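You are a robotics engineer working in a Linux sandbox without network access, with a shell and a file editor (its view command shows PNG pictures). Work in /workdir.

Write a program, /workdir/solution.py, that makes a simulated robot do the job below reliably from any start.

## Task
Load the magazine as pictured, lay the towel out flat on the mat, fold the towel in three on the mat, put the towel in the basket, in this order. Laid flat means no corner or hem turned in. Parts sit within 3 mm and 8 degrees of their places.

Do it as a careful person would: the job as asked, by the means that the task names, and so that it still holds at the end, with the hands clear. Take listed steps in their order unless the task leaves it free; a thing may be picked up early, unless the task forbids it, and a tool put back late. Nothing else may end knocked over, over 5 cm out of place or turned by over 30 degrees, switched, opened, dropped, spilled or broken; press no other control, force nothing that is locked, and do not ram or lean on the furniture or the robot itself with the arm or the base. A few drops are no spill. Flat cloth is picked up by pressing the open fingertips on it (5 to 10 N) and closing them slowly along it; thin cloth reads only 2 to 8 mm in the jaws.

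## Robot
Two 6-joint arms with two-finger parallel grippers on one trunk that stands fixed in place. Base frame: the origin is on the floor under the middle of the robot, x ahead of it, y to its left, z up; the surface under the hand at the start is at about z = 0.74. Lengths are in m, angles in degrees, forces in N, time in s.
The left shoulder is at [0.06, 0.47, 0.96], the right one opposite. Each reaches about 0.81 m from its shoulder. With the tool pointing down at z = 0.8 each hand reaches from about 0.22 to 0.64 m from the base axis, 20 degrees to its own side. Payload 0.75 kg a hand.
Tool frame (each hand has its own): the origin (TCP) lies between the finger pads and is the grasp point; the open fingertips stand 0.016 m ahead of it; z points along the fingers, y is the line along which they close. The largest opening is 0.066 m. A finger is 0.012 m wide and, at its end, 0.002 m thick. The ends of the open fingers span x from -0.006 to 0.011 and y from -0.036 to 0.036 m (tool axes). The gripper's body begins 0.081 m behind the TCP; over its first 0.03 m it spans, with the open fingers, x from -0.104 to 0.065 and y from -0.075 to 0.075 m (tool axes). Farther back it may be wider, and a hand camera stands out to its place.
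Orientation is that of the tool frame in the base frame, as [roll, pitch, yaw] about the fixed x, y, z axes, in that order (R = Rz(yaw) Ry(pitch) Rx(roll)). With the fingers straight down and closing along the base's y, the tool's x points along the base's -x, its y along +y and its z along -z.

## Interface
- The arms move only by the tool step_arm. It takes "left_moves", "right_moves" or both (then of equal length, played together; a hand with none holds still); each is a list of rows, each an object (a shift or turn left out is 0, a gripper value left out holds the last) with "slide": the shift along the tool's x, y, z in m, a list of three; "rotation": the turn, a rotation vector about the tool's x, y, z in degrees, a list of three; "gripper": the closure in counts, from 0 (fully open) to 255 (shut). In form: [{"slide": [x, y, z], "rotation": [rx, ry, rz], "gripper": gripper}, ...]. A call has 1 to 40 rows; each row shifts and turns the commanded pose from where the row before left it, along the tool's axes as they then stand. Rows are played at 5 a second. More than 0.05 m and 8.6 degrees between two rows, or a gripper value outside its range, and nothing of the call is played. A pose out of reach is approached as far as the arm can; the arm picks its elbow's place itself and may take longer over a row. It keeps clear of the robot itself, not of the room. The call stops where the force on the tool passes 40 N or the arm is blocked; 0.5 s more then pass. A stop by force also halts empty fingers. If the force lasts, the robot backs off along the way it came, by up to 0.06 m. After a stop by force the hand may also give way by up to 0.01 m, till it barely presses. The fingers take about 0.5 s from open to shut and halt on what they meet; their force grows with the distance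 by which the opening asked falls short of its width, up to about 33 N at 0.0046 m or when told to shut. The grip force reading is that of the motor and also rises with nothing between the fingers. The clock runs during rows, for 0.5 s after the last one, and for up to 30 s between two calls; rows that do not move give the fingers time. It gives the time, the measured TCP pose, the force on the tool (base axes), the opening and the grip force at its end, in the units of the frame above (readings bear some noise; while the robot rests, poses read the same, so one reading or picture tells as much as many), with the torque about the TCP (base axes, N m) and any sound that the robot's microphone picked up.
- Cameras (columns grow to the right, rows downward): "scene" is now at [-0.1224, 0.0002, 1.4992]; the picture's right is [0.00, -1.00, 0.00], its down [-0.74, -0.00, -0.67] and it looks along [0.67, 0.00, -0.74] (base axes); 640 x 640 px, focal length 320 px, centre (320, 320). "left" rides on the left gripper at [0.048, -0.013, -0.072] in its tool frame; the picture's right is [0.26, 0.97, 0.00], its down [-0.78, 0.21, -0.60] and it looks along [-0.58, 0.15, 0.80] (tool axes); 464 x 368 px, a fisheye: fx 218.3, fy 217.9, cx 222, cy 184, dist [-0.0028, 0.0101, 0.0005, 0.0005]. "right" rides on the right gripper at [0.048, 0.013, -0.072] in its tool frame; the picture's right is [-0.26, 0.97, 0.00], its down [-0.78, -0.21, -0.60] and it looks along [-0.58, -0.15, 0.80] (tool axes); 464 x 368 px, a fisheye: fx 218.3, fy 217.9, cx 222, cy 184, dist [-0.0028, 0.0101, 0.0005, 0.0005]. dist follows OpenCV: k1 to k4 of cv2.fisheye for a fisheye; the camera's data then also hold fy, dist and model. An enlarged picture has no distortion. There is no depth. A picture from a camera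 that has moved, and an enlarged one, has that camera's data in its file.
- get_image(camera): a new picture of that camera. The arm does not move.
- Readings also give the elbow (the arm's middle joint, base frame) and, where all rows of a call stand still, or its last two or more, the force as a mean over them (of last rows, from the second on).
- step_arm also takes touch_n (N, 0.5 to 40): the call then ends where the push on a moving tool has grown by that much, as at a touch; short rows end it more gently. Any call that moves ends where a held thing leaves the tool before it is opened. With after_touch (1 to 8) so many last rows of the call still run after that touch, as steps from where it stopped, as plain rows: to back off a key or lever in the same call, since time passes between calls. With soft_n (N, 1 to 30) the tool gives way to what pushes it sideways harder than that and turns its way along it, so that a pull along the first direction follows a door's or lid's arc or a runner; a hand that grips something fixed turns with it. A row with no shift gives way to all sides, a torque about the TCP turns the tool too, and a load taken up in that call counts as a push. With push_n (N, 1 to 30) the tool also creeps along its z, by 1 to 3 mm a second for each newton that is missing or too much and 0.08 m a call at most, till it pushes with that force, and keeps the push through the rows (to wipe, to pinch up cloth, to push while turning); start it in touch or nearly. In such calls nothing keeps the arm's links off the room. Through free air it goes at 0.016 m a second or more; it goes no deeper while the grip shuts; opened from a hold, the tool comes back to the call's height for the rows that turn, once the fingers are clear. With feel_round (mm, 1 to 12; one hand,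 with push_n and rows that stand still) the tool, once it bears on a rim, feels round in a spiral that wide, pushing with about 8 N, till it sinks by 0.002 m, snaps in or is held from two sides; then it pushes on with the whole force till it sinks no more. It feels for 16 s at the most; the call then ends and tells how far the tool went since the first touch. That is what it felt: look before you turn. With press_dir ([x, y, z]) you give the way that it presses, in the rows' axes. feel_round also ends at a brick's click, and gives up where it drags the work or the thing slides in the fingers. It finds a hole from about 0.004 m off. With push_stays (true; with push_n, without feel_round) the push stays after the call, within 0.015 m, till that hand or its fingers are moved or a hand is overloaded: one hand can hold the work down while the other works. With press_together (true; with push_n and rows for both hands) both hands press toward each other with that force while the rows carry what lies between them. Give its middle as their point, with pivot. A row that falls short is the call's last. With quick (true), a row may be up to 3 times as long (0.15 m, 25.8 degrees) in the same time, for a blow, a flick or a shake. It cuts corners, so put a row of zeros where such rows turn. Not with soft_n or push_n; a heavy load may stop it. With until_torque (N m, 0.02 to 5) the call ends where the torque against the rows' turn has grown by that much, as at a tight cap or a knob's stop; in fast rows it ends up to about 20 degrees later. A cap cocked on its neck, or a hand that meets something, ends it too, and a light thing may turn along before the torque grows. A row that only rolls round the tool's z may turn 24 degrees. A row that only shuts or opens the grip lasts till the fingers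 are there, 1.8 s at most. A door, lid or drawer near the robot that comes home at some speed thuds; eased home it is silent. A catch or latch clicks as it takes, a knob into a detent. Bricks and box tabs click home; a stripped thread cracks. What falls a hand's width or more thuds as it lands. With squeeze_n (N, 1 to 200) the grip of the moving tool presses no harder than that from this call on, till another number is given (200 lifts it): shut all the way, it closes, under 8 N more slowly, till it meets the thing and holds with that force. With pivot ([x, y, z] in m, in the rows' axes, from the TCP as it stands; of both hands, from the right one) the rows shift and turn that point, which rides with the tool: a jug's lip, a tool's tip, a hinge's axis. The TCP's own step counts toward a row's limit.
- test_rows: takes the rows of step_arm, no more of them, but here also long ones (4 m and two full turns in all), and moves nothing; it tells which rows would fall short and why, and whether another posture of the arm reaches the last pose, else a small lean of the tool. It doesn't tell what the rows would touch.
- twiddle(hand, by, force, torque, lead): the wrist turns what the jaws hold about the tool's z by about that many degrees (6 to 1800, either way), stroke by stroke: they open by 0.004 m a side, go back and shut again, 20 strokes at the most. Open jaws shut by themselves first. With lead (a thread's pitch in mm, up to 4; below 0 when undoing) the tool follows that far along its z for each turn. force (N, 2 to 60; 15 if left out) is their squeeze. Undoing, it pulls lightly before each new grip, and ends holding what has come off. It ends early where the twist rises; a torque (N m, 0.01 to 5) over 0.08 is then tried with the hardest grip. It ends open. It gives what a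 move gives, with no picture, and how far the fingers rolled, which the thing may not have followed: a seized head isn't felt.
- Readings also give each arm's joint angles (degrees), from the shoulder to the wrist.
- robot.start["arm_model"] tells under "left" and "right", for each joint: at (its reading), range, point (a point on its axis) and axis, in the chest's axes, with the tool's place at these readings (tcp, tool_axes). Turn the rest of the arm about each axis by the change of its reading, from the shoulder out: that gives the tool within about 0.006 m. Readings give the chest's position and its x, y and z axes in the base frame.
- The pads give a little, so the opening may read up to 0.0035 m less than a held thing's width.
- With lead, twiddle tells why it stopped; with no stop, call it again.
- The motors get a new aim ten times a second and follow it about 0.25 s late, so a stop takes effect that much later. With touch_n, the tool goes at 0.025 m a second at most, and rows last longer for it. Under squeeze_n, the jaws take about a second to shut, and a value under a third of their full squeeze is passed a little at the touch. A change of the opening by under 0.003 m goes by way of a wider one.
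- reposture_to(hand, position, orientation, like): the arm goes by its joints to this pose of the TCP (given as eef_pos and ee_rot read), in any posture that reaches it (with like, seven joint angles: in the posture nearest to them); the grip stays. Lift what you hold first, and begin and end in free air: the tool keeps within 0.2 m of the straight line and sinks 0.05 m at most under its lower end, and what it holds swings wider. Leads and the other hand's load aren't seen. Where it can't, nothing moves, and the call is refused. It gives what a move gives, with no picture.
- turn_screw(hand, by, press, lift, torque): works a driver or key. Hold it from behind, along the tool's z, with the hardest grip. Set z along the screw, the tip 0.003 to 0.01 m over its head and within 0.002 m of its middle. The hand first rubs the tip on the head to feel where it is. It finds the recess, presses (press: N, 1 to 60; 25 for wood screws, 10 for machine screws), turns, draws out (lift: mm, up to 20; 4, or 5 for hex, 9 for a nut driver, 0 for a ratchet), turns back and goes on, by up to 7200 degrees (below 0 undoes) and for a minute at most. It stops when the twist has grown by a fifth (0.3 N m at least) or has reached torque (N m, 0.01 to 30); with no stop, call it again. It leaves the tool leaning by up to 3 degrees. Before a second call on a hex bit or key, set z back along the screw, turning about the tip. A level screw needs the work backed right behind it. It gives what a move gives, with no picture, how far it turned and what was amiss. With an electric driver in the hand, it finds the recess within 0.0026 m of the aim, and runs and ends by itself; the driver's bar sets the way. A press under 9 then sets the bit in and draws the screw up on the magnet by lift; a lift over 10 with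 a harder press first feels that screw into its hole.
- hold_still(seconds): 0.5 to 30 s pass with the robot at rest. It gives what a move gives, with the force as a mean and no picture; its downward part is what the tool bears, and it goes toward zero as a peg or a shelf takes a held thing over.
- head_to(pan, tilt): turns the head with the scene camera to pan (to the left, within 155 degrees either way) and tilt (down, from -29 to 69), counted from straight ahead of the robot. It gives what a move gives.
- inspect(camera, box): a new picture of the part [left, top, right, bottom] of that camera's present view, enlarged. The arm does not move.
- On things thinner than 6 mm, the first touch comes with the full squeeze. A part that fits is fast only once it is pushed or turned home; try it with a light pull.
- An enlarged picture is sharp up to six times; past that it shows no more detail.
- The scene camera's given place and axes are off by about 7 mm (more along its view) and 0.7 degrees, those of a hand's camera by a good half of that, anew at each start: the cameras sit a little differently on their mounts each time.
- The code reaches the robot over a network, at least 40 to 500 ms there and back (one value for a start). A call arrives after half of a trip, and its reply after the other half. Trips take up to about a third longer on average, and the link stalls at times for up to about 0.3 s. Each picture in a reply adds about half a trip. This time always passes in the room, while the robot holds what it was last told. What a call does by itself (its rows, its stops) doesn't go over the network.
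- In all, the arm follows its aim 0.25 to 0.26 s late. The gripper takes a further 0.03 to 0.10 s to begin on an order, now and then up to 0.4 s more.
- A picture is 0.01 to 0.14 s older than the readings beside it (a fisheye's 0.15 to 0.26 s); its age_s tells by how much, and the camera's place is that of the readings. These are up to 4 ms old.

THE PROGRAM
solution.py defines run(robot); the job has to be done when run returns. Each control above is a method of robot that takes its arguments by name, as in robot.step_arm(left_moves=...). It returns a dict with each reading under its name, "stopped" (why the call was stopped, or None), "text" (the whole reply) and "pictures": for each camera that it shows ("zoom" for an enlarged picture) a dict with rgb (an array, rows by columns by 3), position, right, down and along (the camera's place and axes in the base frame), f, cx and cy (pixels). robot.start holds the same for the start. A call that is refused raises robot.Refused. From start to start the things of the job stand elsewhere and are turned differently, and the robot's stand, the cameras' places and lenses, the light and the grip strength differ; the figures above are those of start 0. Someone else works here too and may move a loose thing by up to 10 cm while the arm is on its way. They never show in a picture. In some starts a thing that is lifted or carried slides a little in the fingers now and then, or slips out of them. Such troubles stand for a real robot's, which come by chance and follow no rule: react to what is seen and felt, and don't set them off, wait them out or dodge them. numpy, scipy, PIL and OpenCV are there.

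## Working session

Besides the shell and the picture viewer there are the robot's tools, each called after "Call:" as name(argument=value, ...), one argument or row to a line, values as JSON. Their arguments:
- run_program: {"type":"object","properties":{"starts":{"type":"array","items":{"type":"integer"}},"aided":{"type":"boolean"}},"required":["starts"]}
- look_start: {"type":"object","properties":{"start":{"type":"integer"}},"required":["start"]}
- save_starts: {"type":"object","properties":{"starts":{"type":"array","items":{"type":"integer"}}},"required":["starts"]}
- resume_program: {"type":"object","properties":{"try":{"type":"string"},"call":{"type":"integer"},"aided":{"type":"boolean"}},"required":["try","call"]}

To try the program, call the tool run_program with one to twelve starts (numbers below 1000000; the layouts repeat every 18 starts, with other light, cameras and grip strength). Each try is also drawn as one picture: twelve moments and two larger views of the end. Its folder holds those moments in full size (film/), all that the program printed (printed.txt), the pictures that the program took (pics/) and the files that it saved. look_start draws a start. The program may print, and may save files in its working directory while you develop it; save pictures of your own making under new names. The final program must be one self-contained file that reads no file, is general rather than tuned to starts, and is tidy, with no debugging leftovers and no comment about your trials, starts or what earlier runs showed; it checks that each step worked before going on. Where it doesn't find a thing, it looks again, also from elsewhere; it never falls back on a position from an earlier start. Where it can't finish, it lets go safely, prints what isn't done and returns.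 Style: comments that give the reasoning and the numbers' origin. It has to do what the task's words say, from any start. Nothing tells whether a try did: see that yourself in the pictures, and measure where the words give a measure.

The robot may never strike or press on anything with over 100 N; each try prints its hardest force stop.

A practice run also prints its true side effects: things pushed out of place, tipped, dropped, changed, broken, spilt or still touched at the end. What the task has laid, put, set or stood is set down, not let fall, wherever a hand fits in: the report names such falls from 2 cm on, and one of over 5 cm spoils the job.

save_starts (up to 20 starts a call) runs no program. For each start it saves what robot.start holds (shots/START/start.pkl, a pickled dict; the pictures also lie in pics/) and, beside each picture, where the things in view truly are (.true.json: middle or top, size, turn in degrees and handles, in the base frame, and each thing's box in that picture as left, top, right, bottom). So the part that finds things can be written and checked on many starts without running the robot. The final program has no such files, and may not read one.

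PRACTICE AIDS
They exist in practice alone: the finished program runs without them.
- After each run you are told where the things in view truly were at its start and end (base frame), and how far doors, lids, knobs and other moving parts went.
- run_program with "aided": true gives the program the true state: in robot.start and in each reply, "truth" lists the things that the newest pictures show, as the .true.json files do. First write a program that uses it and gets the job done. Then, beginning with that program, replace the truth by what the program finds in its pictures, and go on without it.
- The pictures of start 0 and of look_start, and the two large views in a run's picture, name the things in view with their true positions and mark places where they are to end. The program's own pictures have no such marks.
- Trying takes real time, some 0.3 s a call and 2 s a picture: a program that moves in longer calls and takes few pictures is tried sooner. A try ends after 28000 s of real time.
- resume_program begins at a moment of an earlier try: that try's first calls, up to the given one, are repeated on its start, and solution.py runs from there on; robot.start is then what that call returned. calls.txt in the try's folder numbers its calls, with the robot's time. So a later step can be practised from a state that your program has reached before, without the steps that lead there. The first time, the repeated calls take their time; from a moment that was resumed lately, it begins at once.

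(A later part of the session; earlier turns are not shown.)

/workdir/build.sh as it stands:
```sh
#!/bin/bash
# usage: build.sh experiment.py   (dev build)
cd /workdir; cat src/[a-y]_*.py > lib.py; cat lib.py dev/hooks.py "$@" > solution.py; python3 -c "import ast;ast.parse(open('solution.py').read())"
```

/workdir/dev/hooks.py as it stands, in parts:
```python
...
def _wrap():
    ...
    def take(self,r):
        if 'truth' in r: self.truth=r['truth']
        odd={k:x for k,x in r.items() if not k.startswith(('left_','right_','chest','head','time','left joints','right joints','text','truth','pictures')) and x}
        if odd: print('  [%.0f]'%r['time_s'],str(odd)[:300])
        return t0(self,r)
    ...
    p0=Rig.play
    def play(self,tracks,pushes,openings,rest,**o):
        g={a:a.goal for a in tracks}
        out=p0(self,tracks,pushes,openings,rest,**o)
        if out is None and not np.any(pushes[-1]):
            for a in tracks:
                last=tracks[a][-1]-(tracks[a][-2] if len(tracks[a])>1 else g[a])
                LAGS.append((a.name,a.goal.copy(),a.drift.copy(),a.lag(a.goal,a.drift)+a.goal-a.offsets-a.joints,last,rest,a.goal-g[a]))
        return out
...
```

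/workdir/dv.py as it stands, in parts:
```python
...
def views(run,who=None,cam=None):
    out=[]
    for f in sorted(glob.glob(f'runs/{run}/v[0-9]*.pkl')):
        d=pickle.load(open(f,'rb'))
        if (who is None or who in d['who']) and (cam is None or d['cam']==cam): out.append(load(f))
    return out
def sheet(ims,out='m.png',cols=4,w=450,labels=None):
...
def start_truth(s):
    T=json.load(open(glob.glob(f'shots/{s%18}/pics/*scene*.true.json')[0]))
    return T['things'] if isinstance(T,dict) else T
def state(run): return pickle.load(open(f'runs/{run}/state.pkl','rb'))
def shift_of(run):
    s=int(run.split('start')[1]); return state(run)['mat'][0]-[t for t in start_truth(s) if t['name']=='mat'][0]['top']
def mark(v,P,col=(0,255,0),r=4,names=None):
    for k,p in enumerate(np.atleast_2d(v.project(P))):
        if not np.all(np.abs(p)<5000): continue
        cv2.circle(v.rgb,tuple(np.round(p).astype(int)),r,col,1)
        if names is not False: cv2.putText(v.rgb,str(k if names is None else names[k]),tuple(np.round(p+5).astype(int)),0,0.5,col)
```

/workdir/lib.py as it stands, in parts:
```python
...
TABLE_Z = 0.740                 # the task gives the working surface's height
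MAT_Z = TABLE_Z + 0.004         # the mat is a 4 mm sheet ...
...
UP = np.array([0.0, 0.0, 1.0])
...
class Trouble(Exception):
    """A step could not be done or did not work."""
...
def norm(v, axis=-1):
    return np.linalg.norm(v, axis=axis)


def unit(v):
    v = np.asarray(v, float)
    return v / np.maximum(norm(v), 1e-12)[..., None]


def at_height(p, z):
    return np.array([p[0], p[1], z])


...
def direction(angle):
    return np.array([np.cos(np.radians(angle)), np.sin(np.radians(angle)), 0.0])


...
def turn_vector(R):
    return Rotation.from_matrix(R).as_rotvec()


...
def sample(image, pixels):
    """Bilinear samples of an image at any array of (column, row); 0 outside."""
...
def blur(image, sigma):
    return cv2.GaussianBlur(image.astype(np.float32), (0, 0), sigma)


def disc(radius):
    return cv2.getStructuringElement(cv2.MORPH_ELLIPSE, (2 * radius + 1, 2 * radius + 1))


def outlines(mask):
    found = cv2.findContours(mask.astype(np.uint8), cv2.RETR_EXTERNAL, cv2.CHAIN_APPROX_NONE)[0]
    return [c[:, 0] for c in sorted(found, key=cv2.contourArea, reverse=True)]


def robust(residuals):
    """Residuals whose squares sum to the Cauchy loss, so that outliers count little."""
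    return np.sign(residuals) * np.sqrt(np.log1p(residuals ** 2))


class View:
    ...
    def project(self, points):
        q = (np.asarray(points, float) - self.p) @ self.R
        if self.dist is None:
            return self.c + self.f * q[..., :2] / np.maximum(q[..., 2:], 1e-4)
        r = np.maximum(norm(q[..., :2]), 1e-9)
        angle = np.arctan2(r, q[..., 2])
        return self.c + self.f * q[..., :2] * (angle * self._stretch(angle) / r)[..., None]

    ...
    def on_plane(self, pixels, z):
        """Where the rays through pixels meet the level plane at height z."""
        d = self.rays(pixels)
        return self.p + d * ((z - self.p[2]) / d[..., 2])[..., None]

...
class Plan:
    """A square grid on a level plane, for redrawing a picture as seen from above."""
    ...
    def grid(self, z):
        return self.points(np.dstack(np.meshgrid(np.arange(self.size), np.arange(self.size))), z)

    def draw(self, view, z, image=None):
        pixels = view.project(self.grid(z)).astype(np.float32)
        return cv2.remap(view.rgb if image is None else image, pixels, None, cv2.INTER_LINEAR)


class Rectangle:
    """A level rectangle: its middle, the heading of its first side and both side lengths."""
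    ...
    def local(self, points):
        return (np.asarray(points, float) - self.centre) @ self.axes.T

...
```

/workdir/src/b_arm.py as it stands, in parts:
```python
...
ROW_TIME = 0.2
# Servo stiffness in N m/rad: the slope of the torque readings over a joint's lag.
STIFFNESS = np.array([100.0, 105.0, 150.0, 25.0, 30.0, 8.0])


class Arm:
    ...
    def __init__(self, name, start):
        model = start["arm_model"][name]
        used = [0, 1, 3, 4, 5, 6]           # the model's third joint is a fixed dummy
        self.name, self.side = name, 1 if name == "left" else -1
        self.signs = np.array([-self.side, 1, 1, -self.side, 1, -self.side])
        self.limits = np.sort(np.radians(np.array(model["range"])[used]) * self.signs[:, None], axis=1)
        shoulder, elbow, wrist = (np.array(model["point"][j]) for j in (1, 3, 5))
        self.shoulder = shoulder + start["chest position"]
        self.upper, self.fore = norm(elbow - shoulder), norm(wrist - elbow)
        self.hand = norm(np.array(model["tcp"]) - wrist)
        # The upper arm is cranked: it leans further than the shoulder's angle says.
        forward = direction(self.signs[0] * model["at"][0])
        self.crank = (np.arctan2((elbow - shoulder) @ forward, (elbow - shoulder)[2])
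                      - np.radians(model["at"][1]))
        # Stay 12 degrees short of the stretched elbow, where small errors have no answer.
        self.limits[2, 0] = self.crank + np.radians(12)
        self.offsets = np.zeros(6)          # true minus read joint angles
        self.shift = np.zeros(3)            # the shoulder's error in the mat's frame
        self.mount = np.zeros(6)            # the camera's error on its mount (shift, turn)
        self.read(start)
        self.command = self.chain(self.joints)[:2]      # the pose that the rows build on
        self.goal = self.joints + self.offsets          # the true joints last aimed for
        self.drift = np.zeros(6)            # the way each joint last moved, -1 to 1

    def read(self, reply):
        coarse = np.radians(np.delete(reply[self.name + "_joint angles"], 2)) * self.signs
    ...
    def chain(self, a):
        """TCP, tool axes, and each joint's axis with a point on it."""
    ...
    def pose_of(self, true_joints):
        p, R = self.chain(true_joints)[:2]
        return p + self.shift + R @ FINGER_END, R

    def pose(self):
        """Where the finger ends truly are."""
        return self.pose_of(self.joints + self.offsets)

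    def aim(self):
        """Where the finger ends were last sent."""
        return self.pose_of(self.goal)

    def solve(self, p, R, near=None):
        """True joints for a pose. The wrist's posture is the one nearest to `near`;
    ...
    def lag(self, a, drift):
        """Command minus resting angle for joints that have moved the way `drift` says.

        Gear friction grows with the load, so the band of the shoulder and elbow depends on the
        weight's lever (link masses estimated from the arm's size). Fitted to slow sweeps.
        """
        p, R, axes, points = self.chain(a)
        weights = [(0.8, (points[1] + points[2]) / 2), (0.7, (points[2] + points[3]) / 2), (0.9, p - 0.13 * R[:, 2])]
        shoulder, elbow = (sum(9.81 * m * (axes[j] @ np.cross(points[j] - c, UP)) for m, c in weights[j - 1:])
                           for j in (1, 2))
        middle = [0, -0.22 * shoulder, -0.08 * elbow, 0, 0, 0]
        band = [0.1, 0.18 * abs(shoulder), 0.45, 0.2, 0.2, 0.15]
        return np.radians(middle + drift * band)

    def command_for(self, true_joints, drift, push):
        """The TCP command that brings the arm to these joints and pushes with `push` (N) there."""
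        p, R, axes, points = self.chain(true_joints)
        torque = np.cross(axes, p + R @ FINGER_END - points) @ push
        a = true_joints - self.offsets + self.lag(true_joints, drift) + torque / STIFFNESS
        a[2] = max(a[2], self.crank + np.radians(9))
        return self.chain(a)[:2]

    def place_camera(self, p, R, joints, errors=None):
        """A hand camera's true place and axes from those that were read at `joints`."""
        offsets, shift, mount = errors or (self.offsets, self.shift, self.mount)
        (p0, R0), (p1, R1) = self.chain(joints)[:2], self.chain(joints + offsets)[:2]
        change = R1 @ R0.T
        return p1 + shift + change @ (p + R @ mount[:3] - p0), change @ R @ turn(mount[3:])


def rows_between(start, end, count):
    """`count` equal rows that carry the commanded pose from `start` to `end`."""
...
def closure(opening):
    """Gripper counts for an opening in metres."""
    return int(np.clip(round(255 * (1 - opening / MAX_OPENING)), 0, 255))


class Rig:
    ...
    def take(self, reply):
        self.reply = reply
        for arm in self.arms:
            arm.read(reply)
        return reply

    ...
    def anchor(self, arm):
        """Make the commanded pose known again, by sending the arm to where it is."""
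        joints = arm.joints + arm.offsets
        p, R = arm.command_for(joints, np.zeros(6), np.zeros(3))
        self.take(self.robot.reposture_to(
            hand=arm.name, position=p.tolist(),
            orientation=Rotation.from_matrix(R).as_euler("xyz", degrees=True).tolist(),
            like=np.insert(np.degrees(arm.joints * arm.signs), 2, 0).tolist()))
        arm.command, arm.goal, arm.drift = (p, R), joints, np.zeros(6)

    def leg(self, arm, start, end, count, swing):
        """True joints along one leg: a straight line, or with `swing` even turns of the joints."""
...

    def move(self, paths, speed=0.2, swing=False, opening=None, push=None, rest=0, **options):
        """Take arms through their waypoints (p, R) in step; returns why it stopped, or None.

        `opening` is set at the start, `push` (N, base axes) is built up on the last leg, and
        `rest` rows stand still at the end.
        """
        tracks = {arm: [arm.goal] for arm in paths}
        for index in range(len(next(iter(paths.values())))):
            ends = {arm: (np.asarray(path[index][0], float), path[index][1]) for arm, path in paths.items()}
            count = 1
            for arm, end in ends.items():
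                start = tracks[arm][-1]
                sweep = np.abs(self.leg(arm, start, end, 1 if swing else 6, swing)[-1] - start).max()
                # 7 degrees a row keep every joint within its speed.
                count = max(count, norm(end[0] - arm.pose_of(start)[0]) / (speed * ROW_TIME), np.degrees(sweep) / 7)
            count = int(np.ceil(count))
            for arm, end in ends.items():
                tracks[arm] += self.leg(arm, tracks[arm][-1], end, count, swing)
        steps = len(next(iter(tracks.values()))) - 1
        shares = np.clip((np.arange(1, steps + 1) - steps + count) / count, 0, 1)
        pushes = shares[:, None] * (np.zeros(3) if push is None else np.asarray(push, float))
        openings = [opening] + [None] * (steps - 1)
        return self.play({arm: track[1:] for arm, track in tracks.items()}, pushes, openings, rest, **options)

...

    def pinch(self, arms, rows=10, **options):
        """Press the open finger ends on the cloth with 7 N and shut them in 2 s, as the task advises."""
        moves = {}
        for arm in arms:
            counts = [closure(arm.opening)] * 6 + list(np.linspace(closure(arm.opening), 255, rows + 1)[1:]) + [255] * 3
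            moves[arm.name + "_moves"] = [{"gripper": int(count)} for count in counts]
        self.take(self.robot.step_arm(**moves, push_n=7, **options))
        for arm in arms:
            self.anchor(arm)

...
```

```bash
cd /workdir && python3 - <<'E'
s=open('src/b_arm.py').read()
a=s.index("        Gear friction grows with the load"); b=s.index("    def command_for")
s=s[:a]+'''        A joint sags under the weight beyond it (link masses estimated from the arm's size) and
        sticks within a band that grows with that load. The degrees below are a linear fit of
        the resting errors to that torque and the direction of approach.
        """
        p, R, axes, points = self.chain(a)
        weights = [(0.8, (points[1] + points[2]) / 2), (0.7, (points[2] + points[3]) / 2), (0.9, p - 0.13 * R[:, 2])]
        load = np.array([sum(9.81 * mass * (axes[j] @ np.cross(points[j] - centre, UP))
                             for mass, centre in weights[min(max(j, 1), 3) - 1:]) for j in range(6)])
        middle = np.array([0, -0.09, -0.34, 0, 0.05, 0]) - [0, 0.183, 0, 2.0, 0.7, 0] * load
        band = np.array([0.15, 0.5, 0.37, 0.05, 0.17, 0.15]) + [0, 0.085, 0, 0, 0, 0] * np.abs(load)
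        return np.radians(middle + drift * band)

'''+s[b:]
a=s.index("    def command_for"); b=s.index("    def place_camera")
s=s[:a]+'''    def command_for(self, true_joints, drift):
        """The TCP command that brings the arm to rest at these joints."""
        a = true_joints - self.offsets + self.lag(true_joints, drift) + self.trim
        a[2] = max(a[2], self.crank + np.radians(9))
        return self.chain(a)[:2]

'''+s[b:]
s=s.replace('''# Servo stiffness in N m/rad: the slope of the torque readings over a joint's lag.
STIFFNESS = np.array([100.0, 105.0, 150.0, 25.0, 30.0, 8.0])
''','')
s=s.replace('''        self.drift = np.zeros(6)            # the way each joint last moved, -1 to 1
''','''        self.drift = np.zeros(6)            # the way each joint last moved, -1 to 1
        self.trim = np.zeros(6)             # what fine positioning has added to the command
''')
s=s.replace("arm.command_for(joints, np.zeros(6), np.zeros(3))","arm.command_for(joints, np.zeros(6))")
s=s.replace('''        joints = arm.joints + arm.offsets
        p, R = arm.command_for''','''        joints, arm.trim = arm.joints + arm.offsets, np.zeros(6)
        p, R = arm.command_for''')
a=s.index("    def move(self"); b=s.index("    def pinch(")
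s=s[:a]+'''    def move(self, paths, speed=0.2, swing=False, opening=None, rest=0, **options):
        """Take arms through their waypoints (p, R) in step; returns why it stopped, or None.

        `opening` is set at the start, and `rest` rows stand still at the end.
        """
        tracks = {arm: [arm.goal] for arm in paths}
        for index in range(len(next(iter(paths.values())))):
            ends = {arm: (np.asarray(path[index][0], float), path[index][1]) for arm, path in paths.items()}
            count = 1
            for arm, end in ends.items():
                start = tracks[arm][-1]
                sweep = np.abs(self.leg(arm, start, end, 1 if swing else 6, swing)[-1] - start).max()
                # 7 degrees a row keep every joint within its speed.
                count = max(count, norm(end[0] - arm.pose_of(start)[0]) / (speed * ROW_TIME), np.degrees(sweep) / 7)
            for arm, end in ends.items():
                tracks[arm] += self.leg(arm, tracks[arm][-1], end, int(np.ceil(count)), swing)
        for arm, track in tracks.items():
            if np.abs(track[-1] - track[0]).max() > np.radians(8):
                arm.trim = np.zeros(6)      # it holds only near the place where it was found
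        openings = [opening] + [None] * (len(track) - 2)
        return self.play({arm: track[1:] for arm, track in tracks.items()}, openings, rest, **options)

    def go(self, arm, p, R=None, **options):
        return self.move({arm: [(p, arm.aim()[1] if R is None else R)]}, **options)

    def play(self, tracks, openings, rest, **options):
        """Turn joint tracks into rows, with an allowance for each joint's friction, and play them."""
        rows = {arm: [] for arm in tracks}
        now = {arm: (arm.command, arm.goal, arm.drift) for arm in tracks}
        for index, opening in enumerate(openings):
            following, parts = {}, 1
            for arm, track in tracks.items():
                command, goal, drift = now[arm]
                # A joint counts as having turned round after a quarter of a degree.
                drift = np.clip(drift + np.degrees(track[index] - goal) / 0.125, -1, 1)
                target = arm.command_for(track[index], drift)
                following[arm] = target, track[index], drift
                parts = max(parts, norm(target[0] - command[0]) / 0.049,
                            np.degrees(norm(turn_vector(command[1].T @ target[1]))) / 8.4)
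            for arm in tracks:
                new = rows_between(now[arm][0], following[arm][0], int(np.ceil(parts)))
                if opening is not None:
                    new[0]["gripper"] = closure(opening[arm] if isinstance(opening, dict) else opening)
                rows[arm] += new
            now = following
        for arm in tracks:
            rows[arm] += [{"slide": [0.0, 0.0, 0.0]}] * rest
        total = len(rows[arm])
        size = int(np.ceil(total / np.ceil(total / 40)))
        for first in range(0, total, size):
            reply = self.take(self.robot.step_arm(
                **{arm.name + "_moves": rows[arm][first:first + size] for arm in tracks}, **options))
            short = [text for key, text in reply.items() if "short" in key]
            if reply["stopped"] or short:
                for arm in tracks:
                    self.anchor(arm)
                return reply["stopped"] or short[0]
        for arm in tracks:
            arm.command, arm.goal, arm.drift = now[arm]
        return None

    def settle(self, arm, tolerance=0.0006, tries=6):
        """Trim the command till the finger ends rest where they were sent; returns the error left."""
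        for _ in range(tries):
            error = arm.aim()[0] - arm.pose()[0]
            if norm(error * [1, 1, 0.5]) < tolerance:
                break
            # The waist, shoulder and elbow make up for all of it, the wrist's share included.
            axes, points = arm.chain(arm.goal)[2:]
            jacobian = np.cross(axes, arm.pose()[0] - points)[:3].T
            for j, step in enumerate(np.linalg.solve(jacobian.T @ jacobian + 1e-3 * np.eye(3), jacobian.T @ error)):
                if abs(step) * norm(jacobian[:, j]) < 0.4 * tolerance:
                    continue
                # A joint that has to turn round must first cross its friction band.
                if step * arm.drift[j] > 0.9 * abs(step):
                    arm.trim[j] += step
                arm.drift[j] = np.sign(step)
            self.play({arm: [arm.goal]}, [None], 0)
        return arm.aim()[0] - arm.pose()[0]

    def grip(self, arms, opening, rows=1, rest=2, **options):
        """Change the opening evenly over some rows while the arms hold their aim."""
        starts = {arm: arm.opening for arm in arms}
        openings = [{arm: starts[arm] + (opening - starts[arm]) * (k + 1) / rows for arm in arms} for k in range(rows)]
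        return self.play({arm: [arm.goal] * rows for arm in arms}, openings, rest, **options)

'''+s[b:]
open('src/b_arm.py','w').write(s)
s=open('dev/hooks.py').read()
s=s.replace("def play(self,tracks,pushes,openings,rest,**o):","def play(self,tracks,openings,rest,**o):").replace("p0(self,tracks,pushes,openings,rest,**o)","p0(self,tracks,openings,rest,**o)").replace("if out is None and not np.any(pushes[-1]):","if out is None:").replace("a.lag(a.goal,a.drift)+a.goal-a.offsets-a.joints","a.lag(a.goal,a.drift)+a.trim+a.goal-a.offsets-a.joints")
s=s.replace("if odd: print('  [%.0f]'%r['time_s'],str(odd)[:300])","odd={k:x for k,x in odd.items() if not k.startswith('stopped ')}\n        if odd: print('  [%.0f]'%r['time_s'],str(odd)[:110])")
open('dev/hooks.py','w').write(s)
E
cat > src/d_room.py <<'E'


# ----------------------------------------------------------------------------
# The things that stand on the table, and keeping the hands clear of them
# ----------------------------------------------------------------------------

# The magazine's measures, triangulated from the head's and a hand's pictures.
CUP_COUNT = 10
CUP_RING = 0.047                # from the pin to a cup's middle
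CUP_OUTER, CUP_INNER = 0.0121, 0.0090
CUP_FLOOR_Z, CUP_RIM_Z = TABLE_Z + 0.023, TABLE_Z + 0.034
POST_Z, PIN_Z = TABLE_Z + 0.049, TABLE_Z + 0.074
PLATE_SIDE, PLATE_Z = 0.137, TABLE_Z + 0.010
# The instruction card leans back, and the basket is a shallow tray (measured likewise).
CARD_WIDTH, CARD_HEIGHT, CARD_LEAN = 0.42, 0.27, np.radians(25)
BASKET_SIZE, BASKET_RIM_Z = (0.35, 0.16), TABLE_Z + 0.04


def box_points(xs, ys, zs, step=0.014):
    axes = [np.linspace(a, b, int(np.ceil((b - a) / step)) + 1) for a, b in (xs, ys, zs)]
    points = np.stack(np.meshgrid(*axes), -1).reshape(-1, 3)
    return points[np.any((points == points.min(0)) | (points == points.max(0)), axis=1)]


# The hand's body in the tool's axes, from the finger ends, as its side views show it:
# the jaws' rail, the camera, the housing opposite it, and the wrist.
HAND_BODY = np.vstack([box_points((-0.028, 0.024), (-0.077, 0.077), (-0.122, -0.088)),
                       box_points((0.035, 0.061), (-0.022, 0.022), (-0.110, -0.087)),
                       box_points((-0.118, -0.060), (-0.025, 0.025), (-0.155, -0.109)),
                       box_points((-0.042, 0.030), (-0.030, 0.030), (-0.240, -0.120), 0.03)])


def finger_points(opening):
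    """Points on both wedge-shaped fingers, in the tool's axes from the finger ends."""
    return np.array([[x, sign * (opening / 2 + y), -d] for d in np.arange(0, 0.09, 0.005) for sign in (-1, 1)
                     for x in np.linspace(-0.006 - 0.37 * min(d, 0.07), 0.006 + 0.2 * min(d, 0.07), 4)
                     for y in (0.11 * d, 0.002 + 0.42 * min(d, 0.06))])


def edge_search(view, image, points, normals, reach, signed):
    """Look across a model's outline, up to `reach` pixels, for the strongest edge.

    `normals` point out of the outline. A signed edge must get lighter that way.
    Returns the edge pixels, the normals in the picture and the edges' contrast.
    """
    pixels = view.project(points)
    tangent = unit(view.project(points + 1e-4 * np.cross(normals, points - view.p)) - pixels)
    across = tangent[:, ::-1] * [-1, 1]
    across *= np.sign(np.sum(across * (view.project(points + 1e-4 * normals) - pixels), 1))[:, None]
    steps = np.arange(-reach - 1, reach + 1.01, 0.5)
    profile = sample(image, pixels[:, None] + steps[:, None] * across[:, None])
    slope = profile[:, 4:] - profile[:, :-4]
    slope = slope if signed else norm(slope)
    weight = np.maximum(slope - 0.7 * slope.max(1, keepdims=True), 0) ** 2
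    offset = weight @ steps[2:-2] / (weight.sum(1) + 1e-9)
    return pixels + offset[:, None] * across, across, slope.max(1) * view.inside(pixels, reach + 2)


def fit_outline(view, image, outline, start, spread, reaches, contrast, signed=True):
    """Adjust a model's parameters till its outline lies on the picture's edges.

    `outline(x)` gives points and outward normals, `spread` how far each parameter is trusted,
    `reaches` the shrinking search widths in m. Returns x and the share of the outline found.
    """
    x = start = np.array(start, float)
    scale = view.f[0] / norm(outline(x)[0].mean(0) - view.p)        # pixels per m
    for reach in reaches:
        reach = max(reach * scale, 2.0)
        edges, across, strength = edge_search(view, image, *outline(x), reach, signed)
        seen = strength > contrast

        def misses(x):
            return np.sum((view.project(outline(x)[0]) - edges) * across, 1)[seen]

        x = least_squares(lambda x: np.r_[robust(misses(x) / (0.25 * reach)), (x - start) / spread],
                          x, x_scale=spread, method="lm").x
    return x, np.sum(np.abs(misses(x)) < max(0.0004 * scale, 0.8)) / len(seen)


def blueness(rgb):
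    r, g, b = np.moveaxis(blur(rgb, 0.8), -1, 0)
    return (b - r) / (b + r + 20)


class Magazine:
    """The magazine's place. Cups are numbered counter-clockwise."""

    def __init__(self, x, y, yaw):
        self.centre, self.yaw = np.array([x, y, CUP_FLOOR_Z]), yaw
        self.cups = self.centre + CUP_RING * np.array([direction(yaw + 36 * k + 18) for k in range(CUP_COUNT)])


def fit_magazine(view, guess, reaches=(0.004, 0.003, 0.002, 0.001, 0.001)):
    """The magazine that lays the dark cups' edges on the light disc, and the share of edges found."""
    round_ = np.array([direction(a) for a in range(0, 360, 15)])
    offsets, normals, cups = [], [], []
    for k, cup in enumerate(guess.cups):
        facing = round_ @ unit(at_height(view.p - cup, 0))
        # Against the disc one sees the rim's far side and the foot's near side; inside a cup
        # the floor is bounded by the rim's near side and the foot's far side.
        for radius, z, outward, near in ((CUP_OUTER, CUP_RIM_Z - 0.001, 1, -1), (CUP_OUTER, CUP_FLOOR_Z + 0.001, 1, 1),
                                         (CUP_INNER - 0.0004, CUP_RIM_Z - 0.001, -1, 1), (CUP_INNER, CUP_FLOOR_Z - 0.001, -1, -1)):
            part = round_[facing * near > 0.6]
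            offsets.append(radius * part + (z - CUP_FLOOR_Z) * UP)
            normals.append(outward * part)
            cups += [k] * len(part)
    offsets, normals = np.vstack(offsets), np.vstack(normals)
    x, share = fit_outline(view, blur(view.rgb[..., 0], 0.8), lambda x: (Magazine(*x).cups[cups] + offsets, normals),
                           [*guess.centre[:2], guess.yaw], [0.01, 0.01, 10], reaches, 10)
    return Magazine(*x), share


def find_magazine(rig):
    """The light disc ringed with dark cups on a blue plate, on the left arm's side."""
    plan = Plan([0.55, 0.3], 0.4, 0.003)
    top = plan.draw(rig.scene, CUP_FLOOR_Z)
    light, blue = np.log(blur(top[..., 0], 0.8) + 10), blueness(top)
    radius = norm(np.dstack(np.meshgrid(*[np.arange(-25, 26) * plan.cell] * 2)))

    def mean(image, inner, outer):
        ring = ((radius >= inner) & (radius < outer)).astype(np.float32)
        return cv2.filter2D(image, -1, ring / ring.sum())

    score = np.minimum(mean(light, 0.012, 0.03) - mean(light, 0.038, 0.075), 4 * mean(blue, 0.038, 0.075))
    for _ in range(3):
        cell = cv2.minMaxLoc(score)[3]
        centre = plan.points(cell, CUP_FLOOR_Z)
        view = rig.look_over(centre, 0.09)
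        # Try places and turns around the find, and refine the one whose rims are darkest.
        red = blur(view.rgb[..., 0], 1.5)
        rims = np.array([direction(a) * 0.0105 + (CUP_RIM_Z - CUP_FLOOR_Z) * UP for a in range(0, 360, 30)])
        steps = np.arange(-0.015, 0.0151, 0.003)

        def contrast(m):
            return (sample(red, view.project(m.centre + 0.65 * (m.cups - m.centre))).mean()
                    - sample(red, view.project(m.cups[:, None] + rims)).mean())

        guesses = [Magazine(centre[0] + a, centre[1] + b, yaw) for a in steps for b in steps for yaw in range(-18, 18, 6)]
        fits = [fit_magazine(view, guess) for guess in sorted(guesses, key=contrast)[-3:]]
        magazine, share = max(fits, key=lambda fit: fit[1])
        if share > 0.45:
            magazine.blue = sample(blueness(view.rgb), view.project(magazine.cups[:, None] + rims)).mean(1)
            magazine.blue = magazine.blue > np.median(magazine.blue)
            return magazine
        cv2.circle(score, cell, 25, -9, -1)
    raise Trouble("the magazine was not found")


def best_placing(image, plan, pattern, yaws):
    """Where, and at which turn, a pattern of weights over (along, across) fits a plan best."""
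    reach = int(0.24 / plan.cell)
    offsets = np.dstack(np.meshgrid(*[np.arange(-reach, reach + 1) * plan.cell] * 2))
    best = (-np.inf,)
    for yaw in yaws:
        weights = pattern(offsets @ direction(yaw)[:2], offsets @ direction(yaw + 90)[:2]).astype(np.float32)
        _, value, _, cell = cv2.minMaxLoc(cv2.filter2D(image, -1, weights / np.abs(weights).sum()))
        best = max(best, (value, yaw, cell))
    return best[0], plan.points(best[2], TABLE_Z), best[1]


def find_card(view, mat):
    """The card's foot: a long straight step from the table to white paper, beyond the mat's middle."""
    plan = Plan([mat.centre[0] + 0.25, mat.centre[1] + 0.15], 0.45, 0.003)
    light = np.log(blur(plan.draw(view, TABLE_Z).min(2), 0.7) + 10)
    light[plan.grid(0)[..., 0] < mat.centre[0] + 0.08] = np.median(light)
    _, centre, yaw = best_placing(light, plan, lambda u, v: np.sign(u) * (np.abs(u) < 0.009) * (np.abs(v) < CARD_WIDTH / 2),
                                  np.arange(-30, 30.1, 1.5))
    return Rectangle(centre, yaw, [0, CARD_WIDTH])


def find_basket(view):
    """The blue tray on the right arm's side, as the rectangle of its rim, or None."""
    plan = Plan([0.6, -0.42], 0.42, 0.004)
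    blue = blueness(view.rgb)
    length, width = BASKET_SIZE

    def tray(u, v):
        outside = np.maximum(np.abs(u) - length / 2, np.abs(v) - width / 2)
        return 1.0 * (outside < 0) - 1.5 * (outside > 0.015) * (outside < 0.05)

    value, centre, yaw = best_placing(plan.draw(view, BASKET_RIM_Z - 0.02, blue), plan, tray, range(-180, 0, 4))
    if value < 0.04:
        return None
    rough = Rectangle(centre, yaw, BASKET_SIZE)
    everywhere = np.dstack(np.meshgrid(*map(np.arange, view.rgb.shape[1::-1])))
    near = rough.outside(view.on_plane(everywhere, BASKET_RIM_Z - 0.02)) < 0.035
    inside, around = np.median(blue[near]), np.percentile(blue[near], 10)
    mask = cv2.morphologyEx((near & (blue > (inside + around) / 2)).astype(np.uint8), cv2.MORPH_CLOSE, disc(3))
    seen = outlines(mask)[0]
    # The box and the blue patch must reach equally far in every direction of the picture.
    ways = np.array([direction(a)[:2] for a in range(0, 360, 5)]).T

    def misses(x):
        corners = Rectangle([x[0], x[1], TABLE_Z], x[2], BASKET_SIZE).corners()
        box = view.project(np.vstack([corners, corners + (BASKET_RIM_Z - TABLE_Z) * UP]))
        return robust(((box @ ways).max(0) - (seen @ ways).max(0)) / 2)

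    x = least_squares(misses, [*centre[:2], yaw], x_scale=[0.01, 0.01, 2]).x
    return Rectangle([x[0], x[1], TABLE_Z], x[2], BASKET_SIZE)


class Room:
    """What stands on the table."""

    def __init__(self, rig, mat):
        self.mat = mat
        self.card = find_card(rig.scene, mat)
        self.magazine = find_magazine(rig)
        self.basket = find_basket(rig.scene)
        self.posts = []             # loose round things as (middle, radius, height of the top)

    def gap(self, points, skip=None):
        """The least distance of any of the points from a thing, below 0 inside one.
        A loose thing that stands at `skip` is left out."""
        z, centre = points[:, 2], self.magazine.centre
        behind, along = self.card.local(points).T
        gaps = [np.max([(z - TABLE_Z) * np.sin(CARD_LEAN) - behind * np.cos(CARD_LEAN),
                        np.abs(along) - CARD_WIDTH / 2, z - TABLE_Z - CARD_HEIGHT], axis=0),
                np.maximum(Rectangle(centre, self.magazine.yaw, [PLATE_SIDE] * 2).outside(points), z - PLATE_Z)]
        if self.basket is not None:
            gaps.append(np.maximum(np.abs(self.basket.outside(points) + 0.003) - 0.003, z - BASKET_RIM_Z))
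        posts = [post for post in self.posts if skip is None or norm((post[0] - skip)[:2]) > 0.01]
        for middle, radius, top in posts + [(centre, 0.062, CUP_FLOOR_Z), (centre, 0.011, POST_Z), (centre, 0.005, PIN_Z)]:
            gaps.append(np.maximum(norm((points - middle)[:, :2]) - radius, z - top))
        return np.min(gaps)

    def clearance(self, p, R, opening, skip=None):
        """How far a hand at this pose stays from everything. The body, whose place is
        known less well than the fingers', counts as 4 mm larger."""
        body = p + HAND_BODY @ R.T
        return min(self.gap(p + finger_points(opening) @ R.T, skip),
                   self.gap(body) - 0.004, body[:, 2].min() - MAT_Z - 0.004)
E
./build.sh dev/e10.py; cat > t6.py <<'E'
from dv import *
import time
class FR:
    def look_over(s,c,h):
        s.c=c; return s.z
ims=[]
for run in ('009_start0','009_start5','009_start12','009_start2','009_start4','009_start8'):
    V=views(run); v=V[2]; st=state(run); mat=Rectangle(st['mat'][0],st['mat'][1],[.36,.36]); r=FR(); r.scene=v
    r.z=[x for x in V if x.who[-4:-1]==['main','look_over','look_at']][1]
    t=time.time(); room=Room(r,mat); tb=[t for t in start_truth(int(run[9:])) if t['name']=='basket'][0]
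    print(run,'coarse',(r.c-mat.centre)[:2],'mag',(room.magazine.centre-mat.centre)[:2],round(room.magazine.yaw,1),room.magazine.blue*1,fit_magazine(r.z,room.magazine)[1].round(2),'basket err',(room.basket.centre-shift_of(run)-tb['top'])[:2],round(room.basket.yaw,1),tb.get('turn_deg',tb.get('turn')),round(time.time()-t,1))
    c=room.card; foot=c.corners()[:2]; top=foot+CARD_HEIGHT*(UP+np.tan(CARD_LEAN)*c.axes[0])
    v.rgb=v.rgb.copy(); mark(v,np.vstack([foot,top]),r=2,names=False); mark(v,room.basket.corners()+[0,0,0.04],r=2,names=False); ims.append(v.rgb[110:330,150:560])
sheet(ims,cols=3,w=640)
E
python3 t6.py
```

```text
Traceback (most recent call last):
  File "/workdir/t6.py", line 10, in <module>
    t=time.time(); room=Room(r,mat); tb=[t for t in start_truth(int(run[9:])) if t['name']=='basket'][0]
                        ~~~~^^^^^^^
  File "/workdir/lib.py", line 943, in __init__
    self.magazine = find_magazine(rig)
                    ~~~~~~~~~~~~~^^^^^
  File "/workdir/lib.py", line 881, in find_magazine
    raise Trouble("the magazine was not found")
lib.Trouble: the magazine was not found
```

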